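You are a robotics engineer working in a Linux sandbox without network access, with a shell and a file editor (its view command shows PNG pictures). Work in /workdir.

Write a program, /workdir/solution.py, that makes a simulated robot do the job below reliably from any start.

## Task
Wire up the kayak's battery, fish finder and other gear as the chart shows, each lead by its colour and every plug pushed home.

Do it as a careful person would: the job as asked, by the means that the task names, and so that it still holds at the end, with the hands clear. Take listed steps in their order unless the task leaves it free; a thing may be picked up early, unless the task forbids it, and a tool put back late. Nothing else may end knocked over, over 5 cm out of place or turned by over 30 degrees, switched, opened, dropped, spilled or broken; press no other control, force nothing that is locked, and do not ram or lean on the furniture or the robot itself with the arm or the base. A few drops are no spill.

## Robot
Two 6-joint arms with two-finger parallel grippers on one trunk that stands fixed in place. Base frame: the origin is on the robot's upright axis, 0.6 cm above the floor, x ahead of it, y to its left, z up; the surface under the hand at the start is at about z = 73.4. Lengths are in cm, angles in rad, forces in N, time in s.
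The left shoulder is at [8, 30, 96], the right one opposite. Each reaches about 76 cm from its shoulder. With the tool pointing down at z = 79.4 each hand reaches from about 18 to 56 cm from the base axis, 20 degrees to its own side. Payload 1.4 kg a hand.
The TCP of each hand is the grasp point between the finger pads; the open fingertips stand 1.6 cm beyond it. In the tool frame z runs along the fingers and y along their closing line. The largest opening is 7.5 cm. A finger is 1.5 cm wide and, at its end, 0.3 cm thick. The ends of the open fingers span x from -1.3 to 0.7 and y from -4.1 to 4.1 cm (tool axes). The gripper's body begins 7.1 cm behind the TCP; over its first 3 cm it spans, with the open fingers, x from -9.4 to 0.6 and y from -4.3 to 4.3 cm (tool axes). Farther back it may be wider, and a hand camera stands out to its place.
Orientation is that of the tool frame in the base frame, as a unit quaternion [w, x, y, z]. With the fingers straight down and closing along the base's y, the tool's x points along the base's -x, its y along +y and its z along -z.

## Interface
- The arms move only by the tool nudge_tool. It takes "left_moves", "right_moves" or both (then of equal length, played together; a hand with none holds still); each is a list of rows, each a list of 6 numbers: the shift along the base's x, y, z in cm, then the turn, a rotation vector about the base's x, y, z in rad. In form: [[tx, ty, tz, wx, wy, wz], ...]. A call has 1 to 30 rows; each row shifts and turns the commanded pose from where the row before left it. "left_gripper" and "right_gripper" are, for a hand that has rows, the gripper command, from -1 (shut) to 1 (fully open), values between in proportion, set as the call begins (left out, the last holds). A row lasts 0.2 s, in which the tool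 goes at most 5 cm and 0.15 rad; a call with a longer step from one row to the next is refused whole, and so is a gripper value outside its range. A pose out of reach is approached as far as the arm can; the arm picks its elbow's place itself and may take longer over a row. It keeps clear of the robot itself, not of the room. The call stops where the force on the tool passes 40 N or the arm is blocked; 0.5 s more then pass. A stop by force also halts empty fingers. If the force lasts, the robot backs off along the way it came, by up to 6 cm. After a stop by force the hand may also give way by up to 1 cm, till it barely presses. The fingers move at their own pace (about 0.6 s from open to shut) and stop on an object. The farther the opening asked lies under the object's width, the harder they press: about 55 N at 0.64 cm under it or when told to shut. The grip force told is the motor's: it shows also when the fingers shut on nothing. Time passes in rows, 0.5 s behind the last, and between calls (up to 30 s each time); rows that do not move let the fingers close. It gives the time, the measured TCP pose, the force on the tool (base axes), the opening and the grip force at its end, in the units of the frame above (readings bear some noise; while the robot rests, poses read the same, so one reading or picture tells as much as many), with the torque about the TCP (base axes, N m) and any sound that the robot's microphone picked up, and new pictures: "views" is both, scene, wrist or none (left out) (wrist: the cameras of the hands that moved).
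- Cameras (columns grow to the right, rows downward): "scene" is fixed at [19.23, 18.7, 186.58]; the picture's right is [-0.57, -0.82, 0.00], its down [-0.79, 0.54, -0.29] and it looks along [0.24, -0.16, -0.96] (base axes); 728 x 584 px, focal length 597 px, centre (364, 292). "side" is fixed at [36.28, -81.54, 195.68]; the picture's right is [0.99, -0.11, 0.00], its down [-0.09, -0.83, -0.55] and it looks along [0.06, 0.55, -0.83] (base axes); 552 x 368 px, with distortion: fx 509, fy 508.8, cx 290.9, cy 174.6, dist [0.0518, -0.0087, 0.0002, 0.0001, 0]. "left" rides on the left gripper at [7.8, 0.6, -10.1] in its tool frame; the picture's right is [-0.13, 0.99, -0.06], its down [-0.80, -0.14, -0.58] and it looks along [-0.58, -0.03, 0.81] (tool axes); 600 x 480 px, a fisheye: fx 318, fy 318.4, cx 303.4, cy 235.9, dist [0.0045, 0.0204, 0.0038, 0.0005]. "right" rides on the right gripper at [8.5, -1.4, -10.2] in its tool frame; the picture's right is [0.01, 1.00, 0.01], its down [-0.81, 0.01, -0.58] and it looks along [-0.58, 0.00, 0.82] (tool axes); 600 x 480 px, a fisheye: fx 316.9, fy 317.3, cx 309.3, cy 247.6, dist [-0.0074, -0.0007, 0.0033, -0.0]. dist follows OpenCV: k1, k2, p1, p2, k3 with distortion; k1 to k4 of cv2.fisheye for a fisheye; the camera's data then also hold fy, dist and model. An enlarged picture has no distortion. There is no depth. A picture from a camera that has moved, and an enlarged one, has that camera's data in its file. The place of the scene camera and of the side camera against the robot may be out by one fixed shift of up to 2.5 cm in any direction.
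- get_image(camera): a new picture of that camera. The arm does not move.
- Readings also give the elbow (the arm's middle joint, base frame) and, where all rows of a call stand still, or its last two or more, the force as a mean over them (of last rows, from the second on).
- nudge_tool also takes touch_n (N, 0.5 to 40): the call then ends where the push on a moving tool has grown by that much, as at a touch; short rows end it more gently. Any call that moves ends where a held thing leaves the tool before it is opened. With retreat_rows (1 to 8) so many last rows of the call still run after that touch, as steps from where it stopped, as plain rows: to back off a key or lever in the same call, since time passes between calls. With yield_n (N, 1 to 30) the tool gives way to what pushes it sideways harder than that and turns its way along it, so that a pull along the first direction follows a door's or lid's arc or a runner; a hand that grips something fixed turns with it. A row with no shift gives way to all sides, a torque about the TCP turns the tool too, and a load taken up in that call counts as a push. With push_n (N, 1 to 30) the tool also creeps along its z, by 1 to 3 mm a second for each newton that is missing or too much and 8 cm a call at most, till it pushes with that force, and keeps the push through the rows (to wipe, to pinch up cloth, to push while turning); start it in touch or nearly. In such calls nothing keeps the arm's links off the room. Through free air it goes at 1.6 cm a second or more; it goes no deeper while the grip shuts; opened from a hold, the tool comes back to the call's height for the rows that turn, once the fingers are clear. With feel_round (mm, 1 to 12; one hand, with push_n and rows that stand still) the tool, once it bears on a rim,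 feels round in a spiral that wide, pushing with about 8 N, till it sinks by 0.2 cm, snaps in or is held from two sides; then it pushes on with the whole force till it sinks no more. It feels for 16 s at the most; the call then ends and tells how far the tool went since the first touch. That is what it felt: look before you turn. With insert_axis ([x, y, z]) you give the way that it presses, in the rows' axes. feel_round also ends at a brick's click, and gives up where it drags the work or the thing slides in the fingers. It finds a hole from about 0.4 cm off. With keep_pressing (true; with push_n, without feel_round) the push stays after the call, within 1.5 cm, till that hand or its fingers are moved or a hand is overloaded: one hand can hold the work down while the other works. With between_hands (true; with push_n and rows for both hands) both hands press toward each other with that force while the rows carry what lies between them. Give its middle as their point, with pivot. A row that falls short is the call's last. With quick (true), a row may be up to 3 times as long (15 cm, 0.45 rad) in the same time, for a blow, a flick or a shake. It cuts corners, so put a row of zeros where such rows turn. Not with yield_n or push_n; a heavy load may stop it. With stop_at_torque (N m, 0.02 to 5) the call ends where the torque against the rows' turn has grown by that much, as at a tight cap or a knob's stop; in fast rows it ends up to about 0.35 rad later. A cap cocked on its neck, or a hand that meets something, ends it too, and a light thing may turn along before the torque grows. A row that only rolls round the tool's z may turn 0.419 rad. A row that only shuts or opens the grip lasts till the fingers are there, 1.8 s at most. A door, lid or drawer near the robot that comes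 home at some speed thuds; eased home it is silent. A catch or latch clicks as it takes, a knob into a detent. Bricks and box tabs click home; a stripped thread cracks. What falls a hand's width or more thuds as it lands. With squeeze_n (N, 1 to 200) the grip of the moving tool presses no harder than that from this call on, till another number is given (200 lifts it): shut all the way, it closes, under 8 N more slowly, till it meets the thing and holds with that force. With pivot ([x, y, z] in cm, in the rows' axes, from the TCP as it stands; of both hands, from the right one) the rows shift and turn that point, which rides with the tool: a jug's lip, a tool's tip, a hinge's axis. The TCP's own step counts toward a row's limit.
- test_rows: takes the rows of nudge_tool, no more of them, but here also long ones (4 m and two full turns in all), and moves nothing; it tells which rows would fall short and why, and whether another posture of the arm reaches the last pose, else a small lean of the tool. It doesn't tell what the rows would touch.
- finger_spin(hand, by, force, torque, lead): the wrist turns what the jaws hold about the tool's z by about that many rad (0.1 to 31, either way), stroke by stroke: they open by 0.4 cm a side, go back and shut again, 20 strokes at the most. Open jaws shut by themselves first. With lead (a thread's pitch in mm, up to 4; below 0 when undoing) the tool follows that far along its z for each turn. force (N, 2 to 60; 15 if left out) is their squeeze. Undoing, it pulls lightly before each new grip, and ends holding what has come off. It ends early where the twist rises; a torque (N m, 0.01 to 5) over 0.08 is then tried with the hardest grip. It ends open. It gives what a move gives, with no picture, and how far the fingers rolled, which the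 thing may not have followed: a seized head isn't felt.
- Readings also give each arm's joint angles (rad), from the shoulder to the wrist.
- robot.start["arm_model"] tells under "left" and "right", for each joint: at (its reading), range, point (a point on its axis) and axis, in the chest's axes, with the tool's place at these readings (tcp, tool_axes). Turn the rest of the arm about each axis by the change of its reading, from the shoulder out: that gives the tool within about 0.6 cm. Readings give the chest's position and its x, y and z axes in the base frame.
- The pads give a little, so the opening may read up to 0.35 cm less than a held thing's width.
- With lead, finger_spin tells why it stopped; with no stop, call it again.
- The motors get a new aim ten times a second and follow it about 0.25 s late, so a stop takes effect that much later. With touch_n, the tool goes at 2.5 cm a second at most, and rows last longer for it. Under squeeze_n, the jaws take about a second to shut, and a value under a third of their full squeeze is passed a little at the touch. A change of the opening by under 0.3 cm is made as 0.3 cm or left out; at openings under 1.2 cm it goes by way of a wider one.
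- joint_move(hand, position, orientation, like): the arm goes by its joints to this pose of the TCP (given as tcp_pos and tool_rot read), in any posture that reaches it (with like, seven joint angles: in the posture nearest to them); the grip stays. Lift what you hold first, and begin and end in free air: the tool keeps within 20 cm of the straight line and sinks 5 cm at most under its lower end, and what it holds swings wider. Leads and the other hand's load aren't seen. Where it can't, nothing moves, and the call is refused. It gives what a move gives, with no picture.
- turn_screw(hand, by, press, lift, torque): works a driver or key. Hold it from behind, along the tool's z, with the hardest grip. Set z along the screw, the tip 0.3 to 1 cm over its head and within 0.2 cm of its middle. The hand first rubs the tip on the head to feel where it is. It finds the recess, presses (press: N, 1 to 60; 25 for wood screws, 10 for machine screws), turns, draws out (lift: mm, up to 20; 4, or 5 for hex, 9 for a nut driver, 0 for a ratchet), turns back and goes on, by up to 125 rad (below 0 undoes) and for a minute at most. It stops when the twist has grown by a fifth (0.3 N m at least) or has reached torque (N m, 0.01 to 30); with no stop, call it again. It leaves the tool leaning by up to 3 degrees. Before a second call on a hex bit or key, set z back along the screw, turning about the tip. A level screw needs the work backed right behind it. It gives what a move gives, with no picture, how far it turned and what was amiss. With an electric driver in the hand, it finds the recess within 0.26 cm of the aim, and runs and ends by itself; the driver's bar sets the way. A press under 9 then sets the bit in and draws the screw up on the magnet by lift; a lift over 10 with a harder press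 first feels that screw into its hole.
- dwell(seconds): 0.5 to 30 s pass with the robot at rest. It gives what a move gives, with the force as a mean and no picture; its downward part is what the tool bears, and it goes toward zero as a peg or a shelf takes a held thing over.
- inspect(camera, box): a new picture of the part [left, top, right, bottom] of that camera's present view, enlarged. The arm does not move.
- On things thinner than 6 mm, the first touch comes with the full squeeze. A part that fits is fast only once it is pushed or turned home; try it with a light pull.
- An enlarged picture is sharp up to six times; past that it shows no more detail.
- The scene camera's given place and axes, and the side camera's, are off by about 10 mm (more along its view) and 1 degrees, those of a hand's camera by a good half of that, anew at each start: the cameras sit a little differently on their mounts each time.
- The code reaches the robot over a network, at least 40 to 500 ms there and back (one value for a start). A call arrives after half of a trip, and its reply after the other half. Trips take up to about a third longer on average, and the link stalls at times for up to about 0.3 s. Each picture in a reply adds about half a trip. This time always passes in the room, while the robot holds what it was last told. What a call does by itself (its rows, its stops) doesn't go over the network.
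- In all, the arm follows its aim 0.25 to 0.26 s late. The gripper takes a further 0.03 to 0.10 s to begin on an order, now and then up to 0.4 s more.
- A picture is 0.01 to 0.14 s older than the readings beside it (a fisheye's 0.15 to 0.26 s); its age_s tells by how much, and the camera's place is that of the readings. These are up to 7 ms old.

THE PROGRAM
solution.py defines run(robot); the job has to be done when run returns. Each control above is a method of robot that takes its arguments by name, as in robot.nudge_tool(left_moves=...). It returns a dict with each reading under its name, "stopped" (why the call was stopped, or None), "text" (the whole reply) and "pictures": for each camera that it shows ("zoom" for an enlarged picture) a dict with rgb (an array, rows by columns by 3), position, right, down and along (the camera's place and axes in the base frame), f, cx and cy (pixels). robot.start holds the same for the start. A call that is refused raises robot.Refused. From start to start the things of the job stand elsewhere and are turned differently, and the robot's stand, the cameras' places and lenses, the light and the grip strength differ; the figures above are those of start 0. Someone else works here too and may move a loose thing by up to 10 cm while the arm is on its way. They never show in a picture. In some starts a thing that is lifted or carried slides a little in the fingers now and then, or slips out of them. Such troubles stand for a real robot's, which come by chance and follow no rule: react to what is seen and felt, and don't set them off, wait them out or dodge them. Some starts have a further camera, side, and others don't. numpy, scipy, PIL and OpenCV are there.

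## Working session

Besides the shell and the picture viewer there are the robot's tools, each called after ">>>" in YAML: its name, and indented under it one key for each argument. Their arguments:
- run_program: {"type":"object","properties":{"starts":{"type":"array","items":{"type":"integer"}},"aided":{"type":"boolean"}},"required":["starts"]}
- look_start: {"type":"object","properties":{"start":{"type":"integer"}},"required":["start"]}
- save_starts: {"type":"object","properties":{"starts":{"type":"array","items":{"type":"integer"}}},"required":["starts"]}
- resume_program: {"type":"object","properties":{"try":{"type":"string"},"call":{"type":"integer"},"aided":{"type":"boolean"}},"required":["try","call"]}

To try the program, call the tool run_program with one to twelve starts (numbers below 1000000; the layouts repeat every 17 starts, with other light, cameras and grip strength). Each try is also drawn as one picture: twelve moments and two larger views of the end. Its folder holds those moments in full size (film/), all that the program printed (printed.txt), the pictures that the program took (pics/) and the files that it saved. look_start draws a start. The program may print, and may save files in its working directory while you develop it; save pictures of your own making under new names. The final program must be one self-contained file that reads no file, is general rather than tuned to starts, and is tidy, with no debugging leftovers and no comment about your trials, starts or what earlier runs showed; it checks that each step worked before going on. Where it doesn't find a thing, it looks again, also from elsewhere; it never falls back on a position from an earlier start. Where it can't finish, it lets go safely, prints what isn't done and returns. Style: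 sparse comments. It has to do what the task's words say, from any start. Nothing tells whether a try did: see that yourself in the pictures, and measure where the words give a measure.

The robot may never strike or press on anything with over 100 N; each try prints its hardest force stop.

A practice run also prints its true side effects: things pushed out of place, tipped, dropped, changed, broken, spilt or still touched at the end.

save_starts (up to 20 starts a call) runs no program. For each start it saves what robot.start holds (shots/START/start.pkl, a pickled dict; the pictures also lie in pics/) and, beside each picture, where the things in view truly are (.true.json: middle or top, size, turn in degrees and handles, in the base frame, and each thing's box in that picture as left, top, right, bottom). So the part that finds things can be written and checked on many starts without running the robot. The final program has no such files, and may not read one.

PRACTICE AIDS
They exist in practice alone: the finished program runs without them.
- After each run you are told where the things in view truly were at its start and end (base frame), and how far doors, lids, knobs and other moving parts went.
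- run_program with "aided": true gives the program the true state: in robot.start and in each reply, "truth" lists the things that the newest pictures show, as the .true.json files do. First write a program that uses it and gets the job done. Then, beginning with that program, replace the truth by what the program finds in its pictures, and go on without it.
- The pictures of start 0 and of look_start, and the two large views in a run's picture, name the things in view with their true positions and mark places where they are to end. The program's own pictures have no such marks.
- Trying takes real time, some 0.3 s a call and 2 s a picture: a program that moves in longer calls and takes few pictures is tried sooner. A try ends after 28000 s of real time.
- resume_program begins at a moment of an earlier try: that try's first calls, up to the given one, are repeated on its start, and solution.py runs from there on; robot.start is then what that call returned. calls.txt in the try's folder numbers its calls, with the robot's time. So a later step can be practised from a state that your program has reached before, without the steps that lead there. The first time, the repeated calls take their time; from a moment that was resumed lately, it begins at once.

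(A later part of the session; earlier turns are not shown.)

```bash
cd /workdir && cat src/p7*.py
```

```text
# ---------------------------------------------------------------- the job

ORDER = ['green', 'blue', 'white', 'red', 'yellow']  # inner loops first; each second plug then falls clear of the loops
MOST_STEPS = 90
TRIAL_OFFSETS = [(0, 0), (0, 0), (0, 0.2), (0, 0), (0, -0.2), (0.2, 0), (0, 0), (-0.2, 0)]  # across and up

# Poses for the first look round, left hand then right: x, outwards, z, yaw outwards, lean.
SURVEY = [((31, 30, 93, 0, 15),) * 2, ((31, 34, 90, 40, 35),) * 2, ((32, 44, 88, -35, 40),) * 2,
          ((33, 22, 85, 0, 45),) * 2, ((33, 45, 97, 10, 10), (32, 2, 86, -10, 42)),
          ((35, 40, 99, -50, 50), (33, 5, 97, -35, 20)), ((33, 25, 100, 0, 40),) * 2,
          ((33, 5, 97, -35, 20), (35, 40, 99, -50, 50)), ((32, 2, 86, -10, 42), (33, 45, 97, 10, 10))]


class Job:
    def __init__(self, robot):
        self.rig = Rig(robot)
        self.board = self.planner = None
        self.load = None  # the arm that carries something, what it carries, and the pose it was lifted to
        self.setbacks = []

    # ---- looking

    def views_from(self, paths, **options):
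        self.rig.glide(paths, **options)
        return [self.rig.look(arm) for arm in paths]

    def survey(self):
        """Looks round to calibrate the arms and to find the ports; from other places again if need be."""
        rig = self.rig
        views = [View(rig.robot.start['pictures'][arm.name], arm) for arm in rig.arms]
        for ahead, out, up in ((0, 0, 0), (1, 4, 1), (-3, 8, 2)):
            for stop in SURVEY:
                poses = [tool_pose([x + ahead, (y + out) * arm.side, z + up], yaw * arm.side, lean)
                         for arm, (x, y, z, yaw, lean) in zip(rig.arms, stop)]
                with suppress(Trouble):
                    views += self.views_from({arm: straight_path(arm, arm.joints, pose) or [arm.joints]
                                              for arm, pose in zip(rig.arms, poses)})
            row = port_row(find_rings(views[-30:])) if min(calibrate(rig.arms, views[-30:])) > 150 else None
            if row is not None:
                self.board = Board(row)
                self.planner = Planner(self.board, rig.arms)
                return
        raise Trouble('the ten ports were not found')

    def look_out(self, aside):
        goals = {arm: self.planner.lookout(arm, aside) for arm in self.rig.arms}
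        for arm, goal in goals.items():
            if arm.pose[1, 3] * arm.side < 12:
                self.rig.glide({arm: self.planner.route(arm, goal)})
        views = self.views_from({arm: self.planner.route(arm, goal) for arm, goal in goals.items()})
        self.board.follow_battery(views)
        return Scene(self.board, views)

    def examine(self, arm, piece):
        """Looks down on a plug or cable from close by. Gives the view, the piece as it shows, and what lies round it."""
        self.travel(arm, self.planner.overhead(arm, piece.centre), opening=OPENING)
        view = self.rig.zoom(arm, piece.centre, 6)
        clutter = Clutter([view], level_grid(piece.centre, (6, 6), 0.06))
        if isinstance(piece, Stretch):
            seen = clutter.fit_stretch(piece)
        else:
            guesses = [piece] + self.board.loose_plugs(view, piece.colour, level_grid(piece.centre, (6, 6), 0.125))[:1]
            fits = [fit_plug([view], guess, UP, [0.5, 0.5, 0.25, 0.15, 0.12], [0.3, 0.15, 0.07]) for guess in guesses]
            for fit in fits:
                fit.score *= body_colour(view, fit) == piece.colour
            seen = max(fits, key=lambda fit: fit.score)
        if seen.score < 0.55:
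            self.setbacks.append(('find', piece))
            raise Trouble(f'the {piece.colour} lead is not where it was seen')
        return view, seen, clutter

    def gauge(self, arm, held, port):
        """One close picture of the held plug and the port."""
        self.check_grip(arm, held)
        centre = place(arm.pose, held.centre)
        return self.rig.zoom(arm, (centre + port.centre) / 2, 2.2 + norm(np.cross(centre - port.centre, port.inward)) / 2)

    # ---- moving

    def travel(self, arm, goal, held=None, **options):
        other = self.rig.other(arm)
        if min(place(goal, HAND)[:, 1] * arm.side) < 4 and other.pose[1, 3] * other.side < 36:
            aside = tool_pose([24, 44 * other.side, self.board.middle[2] + 21], 40 * other.side, 10)
            self.rig.glide({other: self.planner.route(other, aside)})
        self.rig.glide({arm: self.planner.route(arm, goal, held)}, **options)

    def take(self, grasp, view, piece):
        """Picks a plug or a cable up. Gives it in the tool frame."""
        rig, arm = self.rig, grasp.arm
        thin = isinstance(piece, Stretch)
        self.travel(arm, shifted(grasp.pose(piece), UP * LIFT), opening=1.5 if thin else OPENING)
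        near = rig.zoom(arm, piece.centre, 4)
        if thin:
            closer = Clutter([near], level_grid(piece.centre, (4, 4), 0.06)).fit_stretch(piece)
        else:
            closer = fit_plug([view, near], piece, UP, [0.15, 0.15, 0.3, 0.05, 0.1], [0.2, 0.1, 0.06])
        if self.planner.taking(grasp, closer) == np.inf:
            closer.axis = piece.axis
        piece = closer if closer.score > 0.3 else piece
        pose = grasp.pose(piece)
        for rise in (1.8, 0.8, 0, 0):
            rig.line(arm, shifted(pose, UP * rise), pace=0.8)
            miss = place(arm.pose, PAD) - place(pose, PAD)
            if miss[2] > rise + 1.3 or abs(miss @ piece.axis) < 0.15 and miss[2] < 0.12:
                break
        if miss[2] > (0.7 if thin else 0.3):
            raise Trouble(f'the fingers do not get down beside the {piece.colour} lead')
        rig.grip(arm, 0)
        held = piece.moved(np.linalg.inv(arm.pose))
        held.centre[1], held.axis = 0, unit(held.axis * [1, 0, 1])
        self.check_grip(arm, held)
        self.load = arm, held, shifted(pose, UP * LIFT)
        rig.line(arm, shifted(pose, UP * LIFT), pace=1.2)
        self.check_grip(arm, held)
        return held

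    def check_grip(self, arm, held):
        width = 2 * held.radius * held.scale
        if not max(0.08, width - 0.45) < arm.opening < width + 0.05:
            raise Trouble(f'the fingers do not hold the {held.colour} lead as they should')

    def lay_down(self, arm):
        """Lowers the hand to the bench, lets go and rises."""
        rig, pose = self.rig, arm.pose
        camera = self.board.height(place(pose, arm.camera[:3, 3])) - 1.8
        drop = min(camera, self.board.height(place(pose, FINGERTIPS)).min() - 0.4)
        self.load = None
        if drop > 0.4:
            rig.line(arm, shifted(pose, -UP * drop), pace=1)
        rig.grip(arm, OPENING)
        rig.line(arm, shifted(pose, UP * (LIFT - drop)), pace=1.2)

    # ---- plugging in

    def before_port(self, arm, held, port, gap):
        """The tool's pose with the held plug's tip so far in front of the port."""
        cost, *angles = self.planner.plugging(arm, held, port)
        if cost == np.inf:
            raise Trouble(f'the {held.colour} plug sits badly in the fingers')
        return pose_holding(held, self.board.seated_plug(port, held.colour, PIN * held.scale + gap), *angles)

    def line_up(self, arm, held, port, side):
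        """Holds a plug beside its port, then before it, and measures both. Gives the plug in the tool frame."""
        board, right = self.board, np.cross(port.inward, UP)
        before, share = self.before_port(arm, held, port, 3), 0.3
        for aside in (1.4, 3, -3):
            self.travel(arm, shifted(before, (right * aside * side + UP * 2.3) * board.scale), held)
            if port.device == 'battery' and board.follow_battery([self.rig.look(arm)]):
                raise Trouble('the battery has moved')
            view = self.gauge(arm, held, port)
            ring = sight_ring(view, port.centre, port.inward, RING_RADIUS * board.scale)
            if ring and ring[1] > share:
                port.centre, share = ring
            if share > 0.5:
                break
        if share <= 0.3:
            raise Trouble(f'the port {port} is not seen')
        self.rig.line(arm, self.before_port(arm, held, port, 2.4), pace=1.1)
        held = fit_held([view, self.gauge(arm, held, port)], held)
        if held.score < 0.6:
            raise Trouble(f'the {held.colour} plug has slipped in the fingers')
        return held

    def plug_in(self, arm, held, port, side):
        for _ in range(3):
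            across, up = TRIAL_OFFSETS[port.misses % len(TRIAL_OFFSETS)]
            port.misses += 1
            held = self.line_up(arm, held, port, side)
            aim = shifted(self.before_port(arm, held, port, -0.15), np.cross(port.inward, UP) * across + UP * (up - 0.03))
            thrust = Thrust(self.rig, arm, aim, held.at(PLUG_TIP), port.inward)
            self.listen()
            entered = thrust.touch() and thrust.drive(22) > 0.1
            port.home = self.rig.heard('snap')
            if port.home or entered or not thrust.withdraw():
                port.colour, port.misses, port.presses = held.colour, 0, 4
                return self.release(arm, port)
        raise Trouble(f'the {held.colour} plug does not go into {port}')

    def release(self, arm, port):
        """Lets the arm go slack, and lets go of a plug in its port."""
        self.load = None
        self.rig.follow({arm: [arm.joints + arm.droop]})
        self.rig.grip(arm, OPENING)
        if self.rig.heard('snap') or port.home:
            port.home, port.presses = True, 0
        self.rig.line(arm, shifted(arm.pose, UP * 3 - port.inward * 1.5), pace=0.8)

    def press_home(self, port):
        """Takes a plug that sits in its port with a lower hand, which can push harder, and pushes it home."""
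        rig = self.rig
        port.presses -= 1
        force = 31 if port.presses > 2 or port.home or port.device == 'battery' else 35
        arm, held, roll = self.planner.pressing(port, force)
        pose = pose_holding(held, self.board.seated_plug(port, port.colour, 0.1 if port.home else 0.4), roll)
        self.travel(arm, shifted(pose, UP * 3 - port.inward), opening=OPENING)
        for rise in (1.6, 0.6, 0):
            rig.line(arm, shifted(pose, UP * rise), pace=0.8)
        self.listen()
        rig.grip(arm, 0)
        if arm.opening < 0.8:
            port.colour, port.home, port.presses = None, False, 0
        else:
            Thrust(rig, arm, pose, held.at(PLUG_TIP), port.inward).drive(force)
        self.release(arm, port)

    def listen(self):
        """A snap that no push made may be a plug coming out: then all are to be pressed again."""
        if self.rig.heard('snap'):
            for port in self.board.ports.values():
                port.presses = max(port.presses, bool(port.colour))

    def let_go(self):
        """Puts back what a hand carries, opens the fingers and raises the hands off the bench."""
        if self.load:
            arm, held, pose = self.load
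            with suppress(Trouble):
                if arm.opening > 0.08:
                    with suppress(Trouble):
                        self.travel(arm, pose, held)
                    self.lay_down(arm)
            self.load = None
        for arm in self.rig.arms:
            with suppress(Trouble):
                if arm.opening < OPENING - 0.25:
                    self.rig.grip(arm, OPENING)
                if self.board.height(arm.pose[:3, 3]) < 6:
                    self.rig.line(arm, shifted(arm.pose, UP * 4))

    # ---- the steps

    def connect(self, end, port, arm):
        """Takes a plug and plugs it in."""
        view, plug, clutter = self.examine(arm, end.plug)
        grasp = self.planner.direct(plug, port, [arm])[1]
        if not grasp or crowding(clutter, plug, grasp.along) > 17 * (1 + self.tried('shift', end.plug)):
            raise Trouble(f'the {end.colour} plug cannot be taken as it lies')
        held = self.take(grasp, view, plug)
        self.plug_in(arm, held, port, np.sign((end.cable[-1] - port.centre) @ np.cross(port.inward, UP)))

    def shift(self, end, port, clutter):
        """Moves a lead so that its plug lies better."""
        def setbacks(piece):
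            return self.tried('hold', piece)

        if len(self.open_ports(end.colour)) == 1 and self.board.beyond(end.plug.centre) > 4.5:
            grasp, piece, places = self.planner.haul(end, clutter, setbacks)
        else:
            grasp, piece, places = self.planner.shift(end, port, clutter, setbacks)
        self.setbacks.append(('hold', piece))
        view, piece, clutter = self.examine(grasp.arm, piece)
        if crowding(clutter, piece, 0) > 16 * self.tried('shift', end.plug) or self.planner.taking(grasp, piece) == np.inf:
            raise Trouble(f'the {end.colour} lead cannot be taken there')
        held = self.take(grasp, view, piece)
        for stop in places:
            self.travel(grasp.arm, grasp.pose(stop), held)
        self.lay_down(grasp.arm)

    # ---- the whole

    def open_ports(self, colour):
        return [port for port in self.board.ports_for(colour) if not port.colour]

    def tried(self, step, piece):
        """How often a step was tried on a piece where it lies now."""
        return sum(step == other_step and piece.colour == other.colour and norm(piece.centre - other.centre) < 1.6
                   for other_step, other in self.setbacks)

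    def lead_rank(self, colour, ends):
        """How late a lead should be wired. One that is begun or may slide off goes first, one that gives trouble waits."""
        steps = sum(step in ('connect', 'shift') and piece.colour == colour for step, piece in self.setbacks)
        hanging = any(self.board.beyond(end.plug.centre) > 5 for end in ends if end.colour == colour)
        urgency = 5 if len(self.open_ports(colour)) == 1 else 10 * hanging
        return ORDER.index(colour) - urgency + 2 * max(0, steps - 8)

    def end_rank(self, end, port):
        """How little it suits to put this plug into this port next, by where the lead's other end will then lie."""
        board = self.board
        rank = 2 * port.misses - 4 * min(6, board.beyond(end.plug.centre))
        ports = self.open_ports(end.colour)
        if len(ports) == 1:
            return rank
        far, onward = end.cable[-1], unit(end.cable[-1] - end.cable[-8])
        crossed = (far - end.plug.centre) @ unit(port.centre - ports[port is ports[0]].centre)
        slack = max(0, 0.85 * TRACE_STEP * len(end.cable) - norm(far - port.centre))
        risk = board.beyond(far + (onward - 0.3 * board.inward) * slack)
        landing = port.centre[1] + np.sign(far[1] - port.centre[1]) * (board.lead_length(end.colour) - 9)
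        looped = any(other.colour and abs(other.centre[1] - landing) < 6 for other in board.ports.values())
        return rank + max(0, crossed) + 0.25 * slack + 2 * risk + 6 * looped

    def choose(self, scene):
        """The end to deal with next, its port, and a grasp if it can be plugged in as it lies."""
        ends = [end for colour in CHART if self.open_ports(colour)
                for end in scene.loose_ends(colour, lambda plug: self.tried('find', plug) > (plug.score > 0.65))]
        if not ends:
            raise Trouble('no loose lead is seen')
        colour = min((end.colour for end in ends), key=lambda colour: self.lead_rank(colour, ends))
        choices = []
        for end, port in itertools.product([end for end in ends if end.colour == colour], self.open_ports(colour)):
            rank = self.end_rank(end, port) + 5 * (not end.plug.score)
            choices.append((rank + 22 + 7 * self.tried('shift', end.plug), end, port, None))
            if (end.plug.score or not self.board.beyond(end.plug.centre)) and abs(self.board.turn_due(end, port)) < np.pi:
                effort, grasp = self.planner.direct(end.plug, port, self.rig.arms)
                effort += 2 * crowding(scene.clutter, end.plug, -0.6) + 36 * self.tried('connect', end.plug)
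                choices.append((rank + effort / 2, end, port, grasp))
        return min(choices, key=lambda choice: choice[0])[1:]

    def review(self, scene):
        """Has the fingers check each port whose state the pictures doubt a second time."""
        for colour in CHART:
            for port in self.board.ports_for(colour):
                if (port.colour or port.misses) and scene.shows_seated(port, colour) == (not port.colour):
                    port.doubts += 1
                    if port.doubts in (2, 6, 12):
                        port.colour, port.presses = colour, 2

    def wire(self):
        ports = self.board.ports.values()
        calm = 0
        for aside in itertools.islice(itertools.cycle((22, 18, 26)), MOST_STEPS):
            try:
                self.listen()
                due = [port for port in ports if port.presses]
                calm = calm + 1 if all(port.colour for port in ports) and not due else 0
                if calm > 2:
                    return
                if due:
                    self.press_home(due[0])
                    continue
                scene = self.look_out(aside)
                self.review(scene)
                if not calm and not any(port.presses for port in ports):
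                    end, port, grasp = self.choose(scene)
                    self.setbacks.append(('connect' if grasp else 'shift', end.plug))
                    if grasp:
                        self.connect(end, port, grasp.arm)
                    else:
                        self.shift(end, port, scene.clutter)
            except Trouble as trouble:
                print(f'Looking again, as {trouble}.')
                self.let_go()

    def report(self):
        undone = [f'the {colour} plug ' + (f'was not heard to snap home in {port}' if port.colour else f'is not in {port}')
                  for colour in CHART for port in self.board.ports_for(colour) if not port.home]
        print('Not done: ' + '; '.join(undone) + '.' if undone else 'All ten plugs are home.')


def run(robot):
    job = Job(robot)
    try:
        job.survey()
    except Trouble as trouble:
        print(f'Not done: nothing is wired, as {trouble}.')
        return
    job.wire()
    job.let_go()
    job.report()
```

```bash
cd /workdir && cat lg.py; for d in runs/028*; do echo $d $(grep -E "All ten|Not done" $d/printed.txt | cut -c1-200) $(grep DONE $d/printed.txt|cut -c1-60); done; cat src/d1.py | head -70
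```

```text
import sys,re,glob
def rounds(run):
    t='\n'+open('/workdir/runs/%s/printed.txt'%run).read().rstrip()
    for part in re.split(r'\n(?=\[\d+\] (?:LOOK|pressing))',t)[1:]:
        n=re.match(r'\[(\d+)',part)[1];o=[n]
        for l in part.split('\n'):
            l=re.sub(r'\[ *(-?[\d.]+) +(-?[\d.]+) +([678]\d\.\d?) *\]',lambda m:'(%.0f,%.0f)'%(float(m[1]),float(m[2])),l)
            if 'LOOK' in l or l.startswith(('seated','   ends')): continue
            if m:=re.search(r'\] (shift|haul) (\S+) (y-?\d+) r\S+ s(\S+) .*-> \(G\((.*?)\) (\S+) y(-?\d+) .*?\) \w~?(\S+) y(-?\d+)',l): o.append('%s %s%s%s by %s %s>%s t%d'%(m[1][:2].upper(),m[2],m[3],'?'*(m[4]=='0.00'),m[5].replace(' ',''),m[6][1:] if '~' in m[6] else '',m[8],(int(m[9])-int(m[7])+180)%360-180))
            elif m:=re.search(r'examine (.) .*-> \( (\S+) (y-?\d+) r(-?\d+)',l):
                if len(o)<2: o.append(m[1]+' '+m[2]+m[3]+(' r'+m[4])*(abs(int(m[4]))>4))
            elif m:=re.search(r'take G\((.*?)\).*w([\d.]+)$',l):
                if not o[1].startswith('SH'): o.append(m[1][2:].replace(' r0',''))
            elif m:=re.search(r'held \[ *(\S+) +(\S+?) *\].*line_up .* s[\d.]+ (\S+) .*?(\S+) -?1.00 -> .* r(\d+) s(\S+)',l): o.append('%s.%s h%s r%s'%(m[3][:3],m[4][:3],m[2],m[5])+(' s'+m[6])*(float(m[6])<1))
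            elif m:=re.match(r'push tilt(-?\d+) roll(-?\d+) .*(HOME|MISS) ?(\S*)',l):
                s=re.findall(r'(-?\d+)N:(-?[\d.]+)',l);f=max(s,key=lambda x:int(x[0]));o.append('%s%s %sN d%s'%(('t%s '%m[1])*(abs(int(m[1]))>0),m[3],f[0],f[1])+' '+m[4]+' x%d'%l.count(' 3N')*(l.count(' 3N')>1)+' BLOCKED'*('stopped' in l))
            elif 'pressing' in l: o.append('PRESS')
            elif m:=re.search(r'examine (.) (\S+) (y-?\d+).*!!',l):
                if len(o)<2: o.append(m[1]+' '+m[2]+m[3])
            elif l.endswith('!!'): pass
            else: o.append(re.sub(r' +',' ',l.replace('TROUBLE the','!').replace('Looking again, as','!').replace('array','').replace('; the commanded pose is now the measured one',''))[:150])
        yield ' '.join(o).replace('0.','.') if 0 else ' '.join(o)
for a in sys.argv[1:]:
    if a[0]=='-': continue
    for d in sorted(glob.glob('/workdir/runs/'+a)):
        R=list(rounds(d.split('/')[-1]));print('==',d.split('/')[-1])
        for r in R:
            if '-b' not in sys.argv or re.search(r'!|MISS|#|DONE|TROUBLE|Error|MOVED',r): print(r)
runs/028_start59 All ten plugs are home. DONE 10 cpu 103.215014019 real 1189.8267180919647
runs/028_start60 Not done: the white plug is not in battery LIGHT; the white plug is not in stern light LIGHT. DONE 8 cpu 473.480301116 real 5012.327589035034
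runs/028_start61 All ten plugs are home. DONE 10 cpu 156.527948312 real 1585.7427837848663
runs/028_start62 All ten plugs are home. DONE 10 cpu 83.366609499 real 1114.1819729804993
runs/028_start63 All ten plugs are home. DONE 10 cpu 129.38748838 real 1610.5215985774994
runs/028_start64 All ten plugs are home. DONE 10 cpu 99.186284574 real 1195.5124597549438
runs/028_start65 All ten plugs are home. DONE 10 cpu 135.510347049 real 1493.4083194732666
runs/028_start66 Not done: the red plug is not in battery FINDER; the red plug is not in fish finder POWER; the white plug is not in battery LIGHT; the white plug is not in stern light LIGHT. DONE 6 cpu 329.610772716 real 2232.361985683441
runs/028_start67 All ten plugs are home. DONE 10 cpu 135.140961788 real 1860.4068875312805
runs/028_start68 All ten plugs are home. DONE 10 cpu 102.670828766 real 1334.6622385978699
runs/028_start69 All ten plugs are home. DONE 10 cpu 105.697563864 real 1257.9999141693115
runs/028_start70 All ten plugs are home. DONE 10 cpu 127.903858134 real 1472.9798045158386
import traceback
def fmt(x):
    if isinstance(x,End): return fmt(x.plug)+' n%d'%len(x.cable)
    if isinstance(x,Plug): return '%s%s y%.0f r%.0f s%.2f'%(x.colour[0]+'~'*isinstance(x,Stretch),np.round(x.centre,1 if x.centre[2]>20 else 2),yaw_of(x.axis),rise_of(x.axis),x.score)
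    if isinstance(x,Grasp): return 'G(%s l%d r%d%s)'%(x.arm.name[0],x.lean,x.roll,' rev'*x.reverse)
    if isinstance(x,Arm): return x.name[0].upper()
    if isinstance(x,(list,tuple)): return '('+' '.join(fmt(y) for y in x[:5])+')'
    if isinstance(x,np.ndarray): return 'turn%.0f'%yaw_of(x[:3,0]) if x.shape==(4,4) else str(x) if x.size<7 else ''
    if isinstance(x,float): return '%.2f'%x
    if isinstance(x,(View,Clutter,Job,Board,Planner,Rig,Scene)) or callable(x): return ''
    return str(x)
SPY=[None]
def trace(cls,name,args=True):
    f=getattr(cls,name)
    def g(*a,**k):
        n=SPY[0].n;A=[fmt(x) for x in a if fmt(x) and args]
        try: r=f(*a,**k)
        except Trouble as e:
            print('[%d]'%n,name,*A,'!!');raise
        print('[%d]'%n,name,*A,'->',fmt(r[:2] if name in('shift','haul') else r),fmt(r[2][-1]) if name in('shift','haul') else 'w%.2f'%a[1].arm.opening if name=='take' else '');return r
    setattr(cls,name,g)
def keep(kind,*x):
    with open('L.pkl','ab') as f: pickle.dump((kind,SPY[0].n)+x,f)
def _gs(s):
    d={k:v for k,v in s.__dict__.items() if k not in('blurred','rgb','fingers')}
    d['jpg']=cv2.imencode('.jpg',s.rgb,[cv2.IMWRITE_JPEG_QUALITY,97,cv2.IMWRITE_JPEG_SAMPLING_FACTOR,cv2.IMWRITE_JPEG_SAMPLING_FACTOR_444])[1];d['fpng']=cv2.imencode('.png',s.fingers)[1];return d
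View.__getstate__=_gs
def hook(job):
    SPY[0]=job.rig.robot
    for n in ('examine','take','line_up'): trace(Job,n)
    trace(Planner,'shift')
    le=Scene.loose_ends
    def g(s,*c):
        r=le(s,*c);print('   ends',fmt(r));return r
    Scene.loose_ends=g
    sr=sight_ring
    def g(v,c,*a):
        r=sr(v,c,*a);keep('ring',v,c,a,r);print('ring',r and '%s %.1f'%((r[0]-c)[1:],r[1]),end=' ');return r
    globals()['sight_ring']=g
    fh=fit_held
    def g(v,h):
        r=fh(v,h);keep('held',v,h,r);d=(r.at(PLUG_TIP)-h.at(PLUG_TIP));print('held',np.array([d[1],d@np.cross(h.axis,[0,1,0])]),end=' ');return r
    globals()['fit_held']=g
    trace(Planner,'pressing')
    trace(Planner,'haul')
    ss=Scene.shows_seated
    def seated(s,p,c):
        r=ss(s,p,c)
        if r==(not p.colour): print('DOUBT',p,r)
        return r
    Scene.shows_seated=seated
    fb=Board.follow_battery
    def g(s,v):
        c=[p.centre for p in s.ports_of('battery')];r=fb(s,v)
        if r: print('BATTERY MOVED',[p.centre-x for p,x in zip(s.ports_of('battery'),c)][::3])
        return r
    Board.follow_battery=g
    fp=fit_plug
    def fit(view,plug,up,spread,reaches):
        r=fp(view,plug,up,spread,reaches)
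        if len(reaches)>1: keep('fit',view,plug,up,spread,reaches,r)
        return r
    globals()['fit_plug']=fit
    fs=Clutter.fit_stretch
    fo=Rig.follow;cur=[]
    def wrap(name):
        f=getattr(Thrust,name)
        def g(s,*a):
            if name=='touch' or a in((31,),(35,)): print('push tilt0 roll%.0f'%rise_of(s.pose[:3,1]),end=' ')
            cur[:]=[s]
```

```bash
cd /workdir && cat src/p6*.py
```

```text
# ---------------------------------------------------------------- planning

PAD = np.array([0.05, 0, 1.17])  # where a plug lies between the fingertips, in the tool frame
LIFT = 5.5


class Grasp:
    """A way to take a plug or a cable: how far along it, with what lean and roll, and whether from its front."""

    def __init__(self, arm, along, lean, roll=0, reverse=False):
        self.arm, self.along, self.lean, self.roll, self.reverse = arm, along, lean, roll, reverse

    def pose(self, plug):
        yaw = yaw_of(plug.axis) + 180 * self.reverse
        lean = self.lean + min(0, rise_of(plug.axis)) * (self.lean > 40)
        axes = turn(heading(yaw) * np.radians(self.roll)) @ tool_pose(0, yaw, lean)[:3, :3]
        pose = frame(plug.at(self.along) - axes @ PAD, axes)
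        lowest = min(plug.centre[2], plug.at(self.along)[2]) - 0.62 * plug.scale
        rise = turn(heading(yaw) * np.radians(self.roll)) @ UP
        return shifted(pose, rise / rise[2] * (lowest - place(pose, FINGERTIPS)[:, 2].min()))

    def held(self, plug):
        return plug.moved(np.linalg.inv(self.pose(plug)))


def pose_holding(held, plug, roll=0, tilt=0):
    """The tool's pose that puts a held plug in another's place, rolled about its axis and tilted about its tip."""
    def axes(axis, side):
        side = unit(side - axis * (side @ axis))
        return np.c_[axis, side, np.cross(axis, side)]

    side = turn(plug.axis * np.radians(roll)) @ np.cross(UP, plug.axis)
    turned = turn(-side * np.radians(tilt)) @ axes(plug.axis, side) @ axes(held.axis, np.array([0, 1.0, 0])).T
    return frame(plug.at(PLUG_TIP) - turned @ held.at(PLUG_TIP), turned)


def crowding(clutter, plug, along):
    """The cost of other leads lying on a plug or cable, or where the fingers come down beside it."""
    side = unit(np.cross(UP, plug.axis))
    swept = plug.at(along + np.linspace(-0.5, 0.5, 3))[:, None] + np.linspace(-1.4, 1.4, 9)[:, None] * side
    nose = plug.at(np.linspace(0, 2.2, 5) * plug.radius / Plug.radius)
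    beside, ahead = (clutter.room(points, plug.colour).min() for points in (swept, nose))
    return 80 * max(0, 0.4 - beside) + 40 * max(0, 0.4 - ahead)


class Planner:
    """Chooses poses and paths that the arms can reach without touching anything."""

    def __init__(self, board, arms):
        self.board, self.arms = board, arms

    def cost(self, arm, poses, least=0.25):
        """How cramped a run of poses is for an arm; infinite if it cannot take them."""
        joints, cost = None, 0
        for pose in poses:
            joints = arm.joints_for(pose, joints)
            room = -1 if joints is None else arm_clearance(self.board, arm, joints)
            if room < least:
                return np.inf
            slack = min(np.min(joints - arm.limits[0]), np.min(arm.limits[1] - joints))
            cost = max(cost, 4 * max(0, 1 - room) + 12 * max(0, 0.25 - slack) + abs(joints[5]) + abs(joints[0]))
        return cost

    def taking(self, grasp, plug):
        pose = grasp.pose(plug)
        return self.cost(grasp.arm, [shifted(pose, UP * rise) for rise in (0, 2, 4, LIFT)]) + abs(grasp.roll) / 4

    def plugging(self, arm, held, port):
        """The cost of plugging in a held plug, and the hand's best roll and tilt for it."""
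        best = np.inf, 0, 0
        for extra, roll, tilt in sorted((abs(roll) / 6 + tilt * 0.9, roll, tilt)
                                        for roll in (0, -15, 15) for tilt in (0, 2, 4, 6, 9)):
            if extra + 1.5 < best[0]:
                seats = [self.board.seated_plug(port, held.colour, gap) for gap in (0, 4)]
                cost = self.cost(arm, [pose_holding(held, seat, roll, tilt) for seat in seats], least=0.1)
                best = min(best, (cost + extra, roll, tilt))
        return best

    def direct(self, plug, port, arms):
        """The cost of taking a plug and plugging it in with the same grip, and the best grasp for that."""
        best = np.inf, None
        for arm in arms:
            grasps = [Grasp(arm, -0.6, lean, roll) for lean in (48, 45, 42) for roll in (0, -12, 12)]
            costs = [self.taking(grasp, plug) + (48 - grasp.lean) / 3 for grasp in grasps]
            if min(costs) < best[0]:
                grasp = grasps[np.argmin(costs)]
                cost = min(costs) + self.plugging(arm, grasp.held(plug), port)[0]
                best = (cost, grasp) if cost < best[0] else best
        return best

    def pressing(self, port, force):
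        """The best grip on a plug in its port to push it so hard: (arm, the plug in the tool frame, roll)."""
        plug, best = self.board.seated_plug(port, port.colour), (np.inf, None)
        for arm, lean, roll in itertools.product(self.arms, (62, 58, 54, 49), (0, -15, 15, -30, 30, -42, 42)):
            held = Grasp(arm, -0.6, lean).held(plug)
            pose = pose_holding(held, plug, roll)
            cost = self.cost(arm, [pose, shifted(pose, UP * 3 - port.inward * 1.5)], least=0.1)
            if cost < np.inf:
                strength = arm.loading(arm.joints_for(pose), held.at(PLUG_TIP), port.inward)[1]
                cost += abs(roll) / 8 + 2 * max(0, force - strength) + norm(arm.pose[:3, 3] - plug.centre) / 3
                best = (cost, (arm, held, roll)) if cost < best[0] else best
        if not best[1]:
            raise Trouble(f'the plug in {port} cannot be reached')
        return best[1]

    def any_grasp(self, piece):
        """The cost of taking a plug or cable only to move it, and the best grasp for that."""
        best = np.inf, None
        for roll, reverse, lean, arm in itertools.product((0, -11, 11, -20, 20), (False, True), (15, 0, 35), self.arms):
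            grasp = Grasp(arm, 0, lean, roll, reverse)
            if abs(roll) / 4 + 2 < best[0]:
                cost = self.taking(grasp, piece) + abs(lean - 15) / 20
                best = (cost, grasp) if cost < best[0] else best
        return best

    def moves(self, end, port, k, piece, clutter):
        """Ways to move a lead by a piece at its cable's k-th point: (cost, its places, the plug then), best first."""
        board, plug, far = self.board, end.plug, end.cable[-1]
        length, way, bend = (values.ravel() for values in np.meshgrid(
            [3, 5, 8, 12, 17], np.radians(np.arange(0, 360, 20)), np.radians([0, -20, 20, -45, 45, -80, 80])))
        shifts = length[:, None] * np.c_[np.cos(way), np.sin(way), 0 * way]
        goals = piece.centre + shifts
        pivot = end.cable[min(k + 32, len(end.cable) - 1)]
        old, new = piece.centre - pivot, goals - pivot
        swing = np.arctan2(np.cross(old, new)[:, 2], new @ old)
        twist = 1.2 * swing + bend

        def carried(point, angle, part=1.0):
            offset, angle = (point - piece.centre) * [1, 1, 0], angle[:, None] * part
            return point + shifts * part + offset * (np.cos(angle) - 1) + np.cross(UP, offset) * np.sin(angle)

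        centres = dragged = carried(plug.centre, twist)
        axes = carried(plug.at(1), twist) - centres
        if k > 8:  # from afar a plug may turn with the hand or be dragged after it
            leader, dragged = end.cable[k - 6], plug.centre
            for part in np.linspace(0.1, 1, 10):
                ahead = carried(leader, twist, part)
                dragged = ahead + unit(dragged - ahead) * norm(plug.centre - leader)
        doubt = np.clip(k - 2, 0, 20) / 10
        cost = (0.15 + 0.2 * doubt) * length + (4 + 8 * doubt) * np.abs(bend) + 2 * np.abs(swing)
        slack = norm(old) - (new @ unit(old) + norm(new)) / 2
        cost += 1.2 * (slack - 5).clip(0)
        if any(port.colour for port in board.ports_for(end.colour)):
            leash = max(norm(piece.centre - far), 0.85 * TRACE_STEP * (len(end.cable) - k))
            cost += 20 * (norm(goals - far) - leash).clip(0)
        else:
            pushed = far + np.outer(slack.clip(0), unit(far - end.cable[-8]))
            swung = far + (carried(far, twist) - far) * np.clip((40 + k - len(end.cable)) / 25, 0, 1)
            cost += sum(4 * (board.beyond(points) - board.beyond(far)).clip(0) for points in (pushed, swung))
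            cost += 3 * (3 - board.clearance(pushed)).clip(0) * (slack > 1)
        for points in (centres, dragged):
            room = np.min([clutter.room(points + axes * along, end.colour) for along in (-2, 0, 2)], 0)
            cost += 2 * (3.5 - room).clip(0) + 1.2 * (7 - board.clearance(points)).clip(0)
        outcomes = [centres, dragged, goals, *(carried(plug.centre, swing * part) for part in (0.5, 2.2))]
        cost += sum(1.5 * board.beyond(points - 1.5 * board.inward) ** 1.5 for points in outcomes)
        cost += 4 * (2 - clutter.room(goals, end.colour)).clip(0) + 16 * (np.abs(board.turn_due(end, port) - twist) - 1.8).clip(0)
        cost += sum(1.5 * (clutter.room(piece.centre + shifts * part, end.colour) < 1.3) for part in (0.3, 0.5, 0.7))
        for i in np.argsort(cost)[:14]:
            places = [type(piece)(end.colour, piece.centre + shifts[i] * part + UP * LIFT,
                                  turn(UP * twist[i] * part) @ piece.axis, piece.scale) for part in (0.5, 1)]
            yield (cost[i], places[int(abs(twist[i]) < 1.5):],
                   Plug(end.colour, board.at_height((centres[i] + dragged[i]) / 2, 0.75), axes[i] * [1, 1, 0], plug.scale))

    def shift(self, end, port, clutter, setbacks):
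        """The best way to bring a plug where it can be taken for a port: (grasp, piece to take, its places)."""
        holds = [(k, end.stretch(k)) for k in (2, 5, *range(8, len(end.cable) - 12, 4))]
        best = np.inf, None
        for k, piece in [(-3, end.plug)] * bool(end.plug.score) + holds:
            over = self.board.beyond(piece.centre) - (2.5 if k > 0 else 4.5)
            base = 0.35 * k + crowding(clutter, piece, 0) + 12 * setbacks(piece) + 15 * max(0, over)
            cost, grasp = self.any_grasp(piece) if base + 5 < best[0] and over < 2 else (np.inf, None)
            for extra, places, plug in self.moves(end, port, k, piece, clutter) if grasp else []:
                extra += base + cost
                if extra < best[0]:
                    poses = [grasp.pose(stop) for stop in [piece] + places]
                    extra += 0.3 * self.cost(grasp.arm, poses + [shifted(poses[-1], -UP * LIFT)])
                if extra + 2 < best[0]:
                    extra += 0.4 * min(35, self.direct(plug, port, self.arms)[0])
                    best = (extra, (grasp, piece, places)) if extra < best[0] else best
        if not best[1]:
            raise Trouble(f'the {end.colour} lead cannot be moved')
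        return best[1]

    def haul(self, end, clutter, setbacks):
        """The best way to hoist a lead that hangs from its port and swing it over the bench: (grasp, piece, its places)."""
        board = self.board
        port, other = sorted(board.ports_for(end.colour), key=lambda port: not port.colour)
        root, outward = board.seated_plug(port, end.colour).at(PLUG_TAIL), yaw_of(-board.inward)
        best = np.inf, None
        for k, way, swing, share in itertools.product(range(2, len(end.cable) - 12, 2), (1, -1), (68, 55), (0.8, 0.5)):
            piece = end.stretch(k)
            leash, tail = 0.9 * norm(piece.centre - root), TRACE_STEP * k + 2
            rise = min(share * leash, 0.7 * tail)

            def at(bearing, up, yaw):
                return Stretch(end.colour, root + heading(bearing) * np.sqrt(leash ** 2 - up ** 2) + UP * up, heading(yaw), piece.scale)

            places = [at(yaw_of(piece.centre - root), up, yaw_of(piece.axis)) for up in (rise / 2, rise)]
            places += [at(outward + way * swing, up, outward + way * (swing + 25)) for up in (rise, rise / 2, 0)]
            laid = places[-1].at(np.linspace(0, tail, 8))
            base = (0.7 * k + crowding(clutter, piece, 0) + 4 * setbacks(piece) + 20 * max(0, board.beyond(piece.centre) - 2)
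                    + (68 - swing) / 4 + 8 * (0.8 - share) + 4 * board.beyond(laid).max()
                    + np.sum(clutter.room(laid, end.colour) < 1.5) + 6 * ((other.centre - port.centre) @ places[-1].axis < 0))
            for arm, reverse, lean in itertools.product(self.arms, (True, False), (15, 0, -15)):
                grasp = Grasp(arm, 0, lean, 0, reverse)
                if base + 1 < best[0] and board.beyond(piece.centre) < 3.5:
                    cost = base + self.cost(arm, [grasp.pose(stop) for stop in [piece] + places])
                    best = (cost, (grasp, piece, places)) if cost < best[0] else best
        if not best[1]:
            raise Trouble(f'the {end.colour} lead cannot be brought back from the edge')
        return best[1]

    def route(self, arm, goal, held=None):
        """A joint path to a pose: straight if that is clear, else by way of poses farther from the gear."""
        end = arm.joints_for(goal)
        if end is None:
            raise Trouble('a pose is out of reach')
        start = arm.pose
        wanted = min(1.5, *(arm_clearance(self.board, arm, joints, held) - 0.15 for joints in (arm.joints, end)))
        lowest = min(place(pose, HAND)[:, 2].min() for pose in (start, goal)) - 1
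        detours = [(0, 0), (0, 3), (0, 7), (2, 11)] if held else [(0, 0), (4, 0), (4, 4), (10, 0), (10, 6), (18, 4), (2, 9)]
        for legs in sorted(itertools.product(detours, repeat=2), key=np.sum):
            stops = [shifted(pose, UP * up - self.board.inward * back)
                     for pose, (up, back) in zip((start, goal), legs) if up or back]
            path = [arm.joints]
            for stop in stops + [goal]:
                joints = arm.joints_for(stop)
                if joints is None:
                    break
                leg = straight_path(arm, path[-1], stop, 2.5) or joint_path(arm, path[-1], joints)
                if any(arm_clearance(self.board, arm, joints, held) < wanted
                       or place(arm.pose_at(joints), HAND)[:, 2].min() < lowest for joints in leg):
                    break
                path += leg
            else:
                return path[1:]
        raise Trouble('there is no clear way')

    def overhead(self, arm, point):
        """A pose from which an arm's camera looks down on a point."""
        bearing = yaw_of(point - arm.points[0])
        for lean, height, swing in itertools.product((0, -12, 12, 25, 40), (9, 13, 17), (0, -40, 40, -80, 80)):
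            ahead = heading(bearing + swing) * (2 - height * np.tan(np.radians(lean)))
            pose = tool_pose(point + ahead + UP * height, bearing + swing, lean)
            if self.cost(arm, [pose], least=1.5) < np.inf:
                return pose
        raise Trouble('a lead cannot be looked at')

    def lookout(self, arm, aside):
        """A pose high over the bench's front, from which the camera sees from the bench's edge to the ports."""
        along = np.cross(UP, self.board.inward)
        ports = self.board.middle + along * (aside * arm.side - self.board.middle[1]) / along[1]
        edge = self.board.at_height(ports - [28, 0, 0], 0)
        for lean in range(30, -1, -2):
            pose = tool_pose([np.clip(ports[0] - 26, 23, 32), aside * arm.side, ports[2] + 21], 0, lean)
            local = place(np.linalg.inv(pose @ arm.camera), edge)
            if abs(local[1]) < 0.9 * local[2]:
                break
        return pose
```

```bash
cd /workdir && cat src/p5*.py
```

```text
# ---------------------------------------------------------------- the gear and the room round it

CHART = {
    'red': (('battery', 'FINDER'), ('fish finder', 'POWER')),
    'white': (('battery', 'LIGHT'), ('stern light', 'LIGHT')),
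    'blue': (('battery', 'PUMP'), ('livewell pump', 'PUMP')),
    'green': (('battery', 'SOLAR'), ('solar panel', 'SOLAR')),
    'yellow': (('fish finder', 'SONAR'), ('transducer', 'SONAR')),
}
PORT_HEIGHT, PORT_PITCH = 4.0, 4.71
SPARE_CABLE = 19  # by about this much a lead is longer than the way between its ports

# Each device, left to right, with its ports and its bulk. A box is given from the middle of the ports:
# half its width, its front and back, its bottom and top over the bench.
DEVICES = {
    'transducer': (['SONAR'], [(2.1, 0, 4.5, 0, 6.6), (3.5, 0, 4.5, 0, 0.6), (1.5, 1.3, 13, 0, 10.5)]),
    'fish finder': (['SONAR', 'POWER'], [(5.8, 0, 6, 0, 6.6), (7.2, 0, 6, 0, 0.6), (6.2, 0.6, 7, 6, 15.5)]),
    'battery': (['FINDER', 'LIGHT', 'PUMP', 'SOLAR'],
                [(10.8, 0, 13, 0, 12), (11.1, -0.35, 13.4, 12, 14), (6, 5, 8, 14, 17.6)]),
    'solar panel': (['SOLAR'],
                    [(2.1, 0, 4.5, 0, 6.6), (3.5, 0, 4.5, 0, 0.6), (4.8, 0, 4, 6.6, 11), (4.8, 2, 10, 11, 19)]),
    'livewell pump': (['PUMP'], [(2.5, 0, 7.5, 0, 11), (3.9, 0, 5, 0, 0.6), (2, 0.6, 4.5, 11, 14.5)]),
    'stern light': (['LIGHT'], [(2.1, 0, 4.5, 0, 6.6), (3.5, 0, 4.5, 0, 0.6), (1.7, 0.5, 4, 6, 28)]),
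}


class Port:
    def __init__(self, device, word, centre, inward):
        self.device, self.word, self.centre, self.inward = device, word, centre, inward
        self.colour = None  # of the plug that is in it
        self.home = False
        self.misses = 0
        self.presses = 0  # that its plug is still to get
        self.doubts = 0  # how often pictures disagreed with what the hands found

    def __str__(self):
        return f'{self.device} {self.word}'


def inward_of(centres):
    along = np.linalg.svd((centres - centres.mean(0)) * [1, 1, 0])[2][0]
    return np.cross(along * np.sign(along[1]), UP)


def across_and_into(ports, points):
    offsets = points - np.mean([port.centre for port in ports], 0)
    x, y, _ = ports[0].inward
    return np.abs(offsets @ [y, -x, 0]), offsets @ [x, y, 0]


def port_row(rings):
    """The ten ports from left to right: the battery's four, evenly spaced, between six on one line."""
    rings = np.reshape(sorted(rings, key=lambda ring: -ring[1]), (-1, 3))
    if len(rings) >= 10:
        rings = rings[np.abs(rings[:, 2] - np.median(rings[:, 2])) < 1]
    for row in map(np.array, itertools.combinations(rings[:16], 10)):
        fixed, steps = row[[0, 1, 2, 7, 8, 9]], np.diff(row[3:7], axis=0)
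        if (np.ptp(fixed @ inward_of(fixed)) < 1.2 and norm(steps - steps.mean(0)).max() < 0.6
                and abs(norm(steps).mean() / PORT_PITCH - 1) < 0.2 and norm(np.diff(row, axis=0)).min() > 3):
            return row
    return None


class Board:
    """The devices on the bench."""

    def __init__(self, row):
        fixed = row[[0, 1, 2, 7, 8, 9]]
        self.middle, self.inward = fixed.mean(0), inward_of(fixed)
        self.scale = norm(row[3] - row[6]) / 3 / PORT_PITCH
        self.level = np.polyfit(row[:, 1], row[:, 2] - PORT_HEIGHT * self.scale, 1)
        names = [(device, word) for device, (words, _) in DEVICES.items() for word in words]
        self.ports = {name: Port(*name, centre, inward_of(row[3:7]) if name[0] == 'battery' else self.inward)
                      for name, centre in zip(names, row)}

    def ports_of(self, device):
        return [port for port in self.ports.values() if port.device == device]

    def ports_for(self, colour):
        return [self.ports[name] for name in CHART[colour]]

    def lead_length(self, colour):
        a, b = self.ports_for(colour)
        return norm(a.centre - b.centre) + SPARE_CABLE

    def turn_due(self, end, port):
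        """By how many rad a plug has to be turned to its port so that its lead does not coil."""
        anchors = [other for other in self.ports_for(end.colour) if other.colour]
        if not anchors:
            return np.arctan2(np.cross(end.plug.axis, port.inward)[2], end.plug.axis @ port.inward)
        ways = np.array([-self.inward, *np.diff(end.cable[::-4], axis=0), end.plug.axis])
        yaws = np.unwrap(np.arctan2(ways[:, 1], ways[:, 0]))
        half_turn = np.pi * np.sign(anchors[0].centre[1] - port.centre[1])
        return half_turn + np.radians(yaw_of(port.inward) - yaw_of(self.inward)) - (yaws[-1] - yaws[0])

    def height(self, points):
        return points[..., 2] - np.polyval(self.level, points[..., 1])

    def at_height(self, point, height):
        return point + UP * (height - self.height(point))

    def front(self, points):
        """How far points lie in front of the fixed devices."""
        return (self.middle - points) @ self.inward

    def beyond(self, points):
        """How far points lie outside the safe part of the bench."""
        last = self.ports['stern light', 'LIGHT'].centre
        return np.maximum(self.front(points) - 19, (points - last) @ np.cross(self.inward, UP) - 12).clip(0)

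    def open_bench(self, points):
        """Whether points on the bench lie where no device covers or hides them."""
        hidden = self.front(points) < -14
        for device, (_, boxes) in DEVICES.items():
            aside, depth = across_and_into(self.ports_of(device), points)
            hidden |= (depth > -0.3) & (aside < boxes[1][0] * self.scale + 0.3 + 0.4 * depth)
        return ~hidden

    def grid(self, height):
        return level_grid(self.at_height(self.middle * [1, 0, 1] - [9, 0, 0], height), (27, 68), 0.125)

    def seated_plug(self, port, colour, gap=0.0):
        return Plug(colour, port.centre - port.inward * (PLUG_FACE * self.scale + gap), port.inward, self.scale)

    def loose_plugs(self, view, colour, grid):
        """The plugs of a colour that a view shows lying on a level grid."""
        seats = [self.seated_plug(port, colour).at(-0.5) for port in self.ports_for(colour) if port.colour]
        return [plug for plug in spot_plugs(view, colour, grid, self.open_bench(grid) & (self.beyond(grid) < 6), self.scale)
                if all(norm(np.cross(seat - view.origin, unit(plug.centre - view.origin))) > 2 for seat in seats)
                and self.clearance(np.linspace(plug.centre, view.origin, 50)).min() > -0.8]

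    def clearance(self, points):
        """Each point's distance from the devices and from the plugs in them."""
        bulks = [(self.ports_of(device), boxes) for device, (_, boxes) in DEVICES.items()]
        bulks += [([port], [(0.75, -4.5, 0, 3.2, 4.8)]) for port in self.ports.values() if port.colour]
        nearest, heights = np.inf, self.height(points)
        for ports, boxes in bulks:
            aside, depth = across_and_into(ports, points)
            for half, front, back, bottom, top in np.array(boxes) * self.scale:
                beyond = np.array([aside - half, np.maximum(front - depth, depth - back),
                                   np.maximum(bottom - heights, heights - top)])
                nearest = np.minimum(nearest, np.sqrt(np.sum(beyond.clip(0) ** 2, 0)) + beyond.max(0).clip(None, 0))
        return nearest

    def follow_battery(self, views):
        """Finds the battery's ports anew if it has been moved, and tells whether it has."""
        ports = self.ports_of('battery')
        centres = np.array([port.centre for port in ports])
        middle, cell = centres.mean(0), 0.2
        grid = level_grid(middle, (18, 22), cell)
        marks = np.max([ring_marks(view, grid, ports[0].inward, RING_RADIUS * self.scale) for view in views], 0)
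        shifts = level_grid(np.zeros(3), (13, 13), cell)
        turns = [turn(UP * angle) for angle in np.linspace(-0.6, 0.6, 61)]
        scores = np.zeros((len(turns),) + shifts.shape[:2])
        for score, turned in zip(scores, turns):
            for centre in middle + (centres - middle) @ turned.T:
                cells = (centre + shifts - grid[0, 0])[..., 1::-1] / cell
                score += cv2.remap(marks, cells.astype(np.float32), None, cv2.INTER_LINEAR) / 4
        if scores.max() < max(0.3, 1.12 * scores[27:34, norm(shifts) < 0.9].max()):
            return False
        k, i, j = np.unravel_index(scores.argmax(), scores.shape)
        for port in ports:
            port.centre, port.inward = middle + shifts[i, j] + turns[k] @ (port.centre - middle), turns[k] @ port.inward
        return True


class End:
    """A lead's loose end: its plug (of score 0 if it is only guessed) and the cable's course from there."""

    def __init__(self, plug, cable):
        self.plug, self.cable, self.colour = plug, cable, plug.colour

    def stretch(self, k):
        return Stretch(self.colour, self.cable[k], self.cable[k - 2] - self.cable[k + 2], self.plug.scale)


class Scene:
    """What views from above show of the leads."""

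    def __init__(self, board, views):
        self.board, self.views = board, views
        self.clutter = Clutter(views, board.grid(0.3))
        self.free = board.open_bench(self.clutter.grid)
        self.clutter.strength['white'] *= self.free

    def loose_ends(self, colour, mistaken):
        board, clutter, grid = self.board, self.clutter, self.board.grid(0.7 * self.board.scale)
        seated = [board.seated_plug(port, colour) for port in board.ports_for(colour) if port.colour]
        plugs = [plug for view in self.views for plug in board.loose_plugs(view, colour, grid) if not mistaken(plug)]
        ends = []
        for plug in sorted(plugs, key=lambda plug: -plug.score):
            if len(ends + seated) < 2 and all(norm(plug.centre - end.plug.centre) > 4.5 for end in ends):
                cable = clutter.trace(colour, plug.at(PLUG_TAIL) - UP * 0.45, -plug.axis)
                if len(cable) > 14 and (plug.score > 0.65 or len(clutter.trace(colour, plug.at(1), plug.axis)) < 9):
                    ends.append(End(plug, cable))
        if len(ends + seated) == 2:
            return ends
        cable = ends[0].cable if ends else self.cable_from(seated[0]) if seated else clutter.longest(colour, self.free)
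        return ends + [self.far_end(colour, course) for course in (cable, cable[::-1])[:2 - len(ends + seated)]
                       if len(course) > 16]

    def far_end(self, colour, cable):
        """A guess at the end that a cable leads to. What hangs over the bench's edge is thought of as lying level."""
        board = self.board
        over = np.flatnonzero(board.beyond(cable[12:]) > 4.5)
        if len(over) or board.beyond(cable[-1]) > 3:
            cable = cable[:13 + over[0]] if len(over) else cable
            hidden = max(4, board.lead_length(colour) - 3 - TRACE_STEP * len(cable))
            cable = np.r_[cable, cable[-1] + np.outer(np.arange(TRACE_STEP, hidden, TRACE_STEP), unit(cable[-1] - cable[-7]))]
        return End(Plug(colour, cable[-2] + UP * 0.45, cable[-2] - cable[-7], board.scale), cable[-5::-1])

    def cable_from(self, plug):
        level = self.clutter.grid[0, 0, 2]
        return max((self.clutter.trace(plug.colour, view.on_level(view.project(plug.at(along)), level), -plug.axis)
                    for view in self.views for along in (-2.5, -4)), key=len)

    def shows_seated(self, port, colour):
        """Whether a plug is seen in a port; None if no view shows the place."""
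        plug = self.board.seated_plug(port, colour)
        views = [view for view in self.views if view.shows(plug.at(np.linspace(-2, 1.3, 5)), 5).all()
                 and abs(view.origin[1] - plug.centre[1]) < 32]
        scores = [fit_plug([view], plug, UP, [0.3, 0.3, 0.05, 0.03, 0.03], [0.2]).score for view in views]
        return bool(max(scores) > (0.52 if colour == 'white' else 0.29)) if scores else None


# ---------------------------------------------------------------- the room that an arm needs

OPENING = 2.3
FINGERTIPS = finger_points(OPENING)[:, :4].reshape(-1, 3)


def hand_points(opening):
    """Points on the outside of the fingers and of the gripper's body, in the tool frame."""
    fingers = finger_points(opening)
    backs = np.linspace(fingers[:, 16], fingers[:, 20], 9)
    body = itertools.product(np.linspace(-9.4, 0.6, 5), np.linspace(-4.3, 4.3, 5), (-7.1, -9))
    motor = [(-4.4 + 3 * np.cos(t), 3 * np.sin(t), z) for t in np.arange(8) * np.pi / 4 for z in (-12, -15, -18, -21)]
    return np.array([*fingers.reshape(-1, 3), *backs.reshape(-1, 3), *body, *motor])


HAND = hand_points(OPENING)


def arm_clearance(board, arm, joints, held=None):
    """The least room between an arm or what it holds and the gear, the bench or the robot's shoulders."""
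    pose, pivots, _ = arm.chain(joints + arm.bend(joints))
    wrist = place(pose, [-4.4, 0, -16.6])
    camera = place(pose, np.linspace(arm.camera[:3, 3], [0, 0, -14], 4)[:3])
    parts = [(place(pose, HAND), 0), (camera, 1.3),
             (wrist + np.outer([0, 4, 7], unit(pivots[4] - wrist)), 3.6),
             (np.linspace(pivots[3], pivots[2], 9), 4.8)]
    if held:
        parts.append((held.moved(pose).at(np.array([-1.5, 0, 1.5])), held.radius))
    points = np.concatenate([part for part, _ in parts])
    radii = np.concatenate([np.full(len(part), radius) for part, radius in parts])
    shoulders = np.max([points[:, 0] - 14, points[:, 2] - 92, 82 - points[:, 2], np.abs(points[:, 1]) - 42], 0)
    return min(np.min(np.minimum(board.clearance(points), shoulders) - radii), board.height(camera[0]) - 1.5)
```

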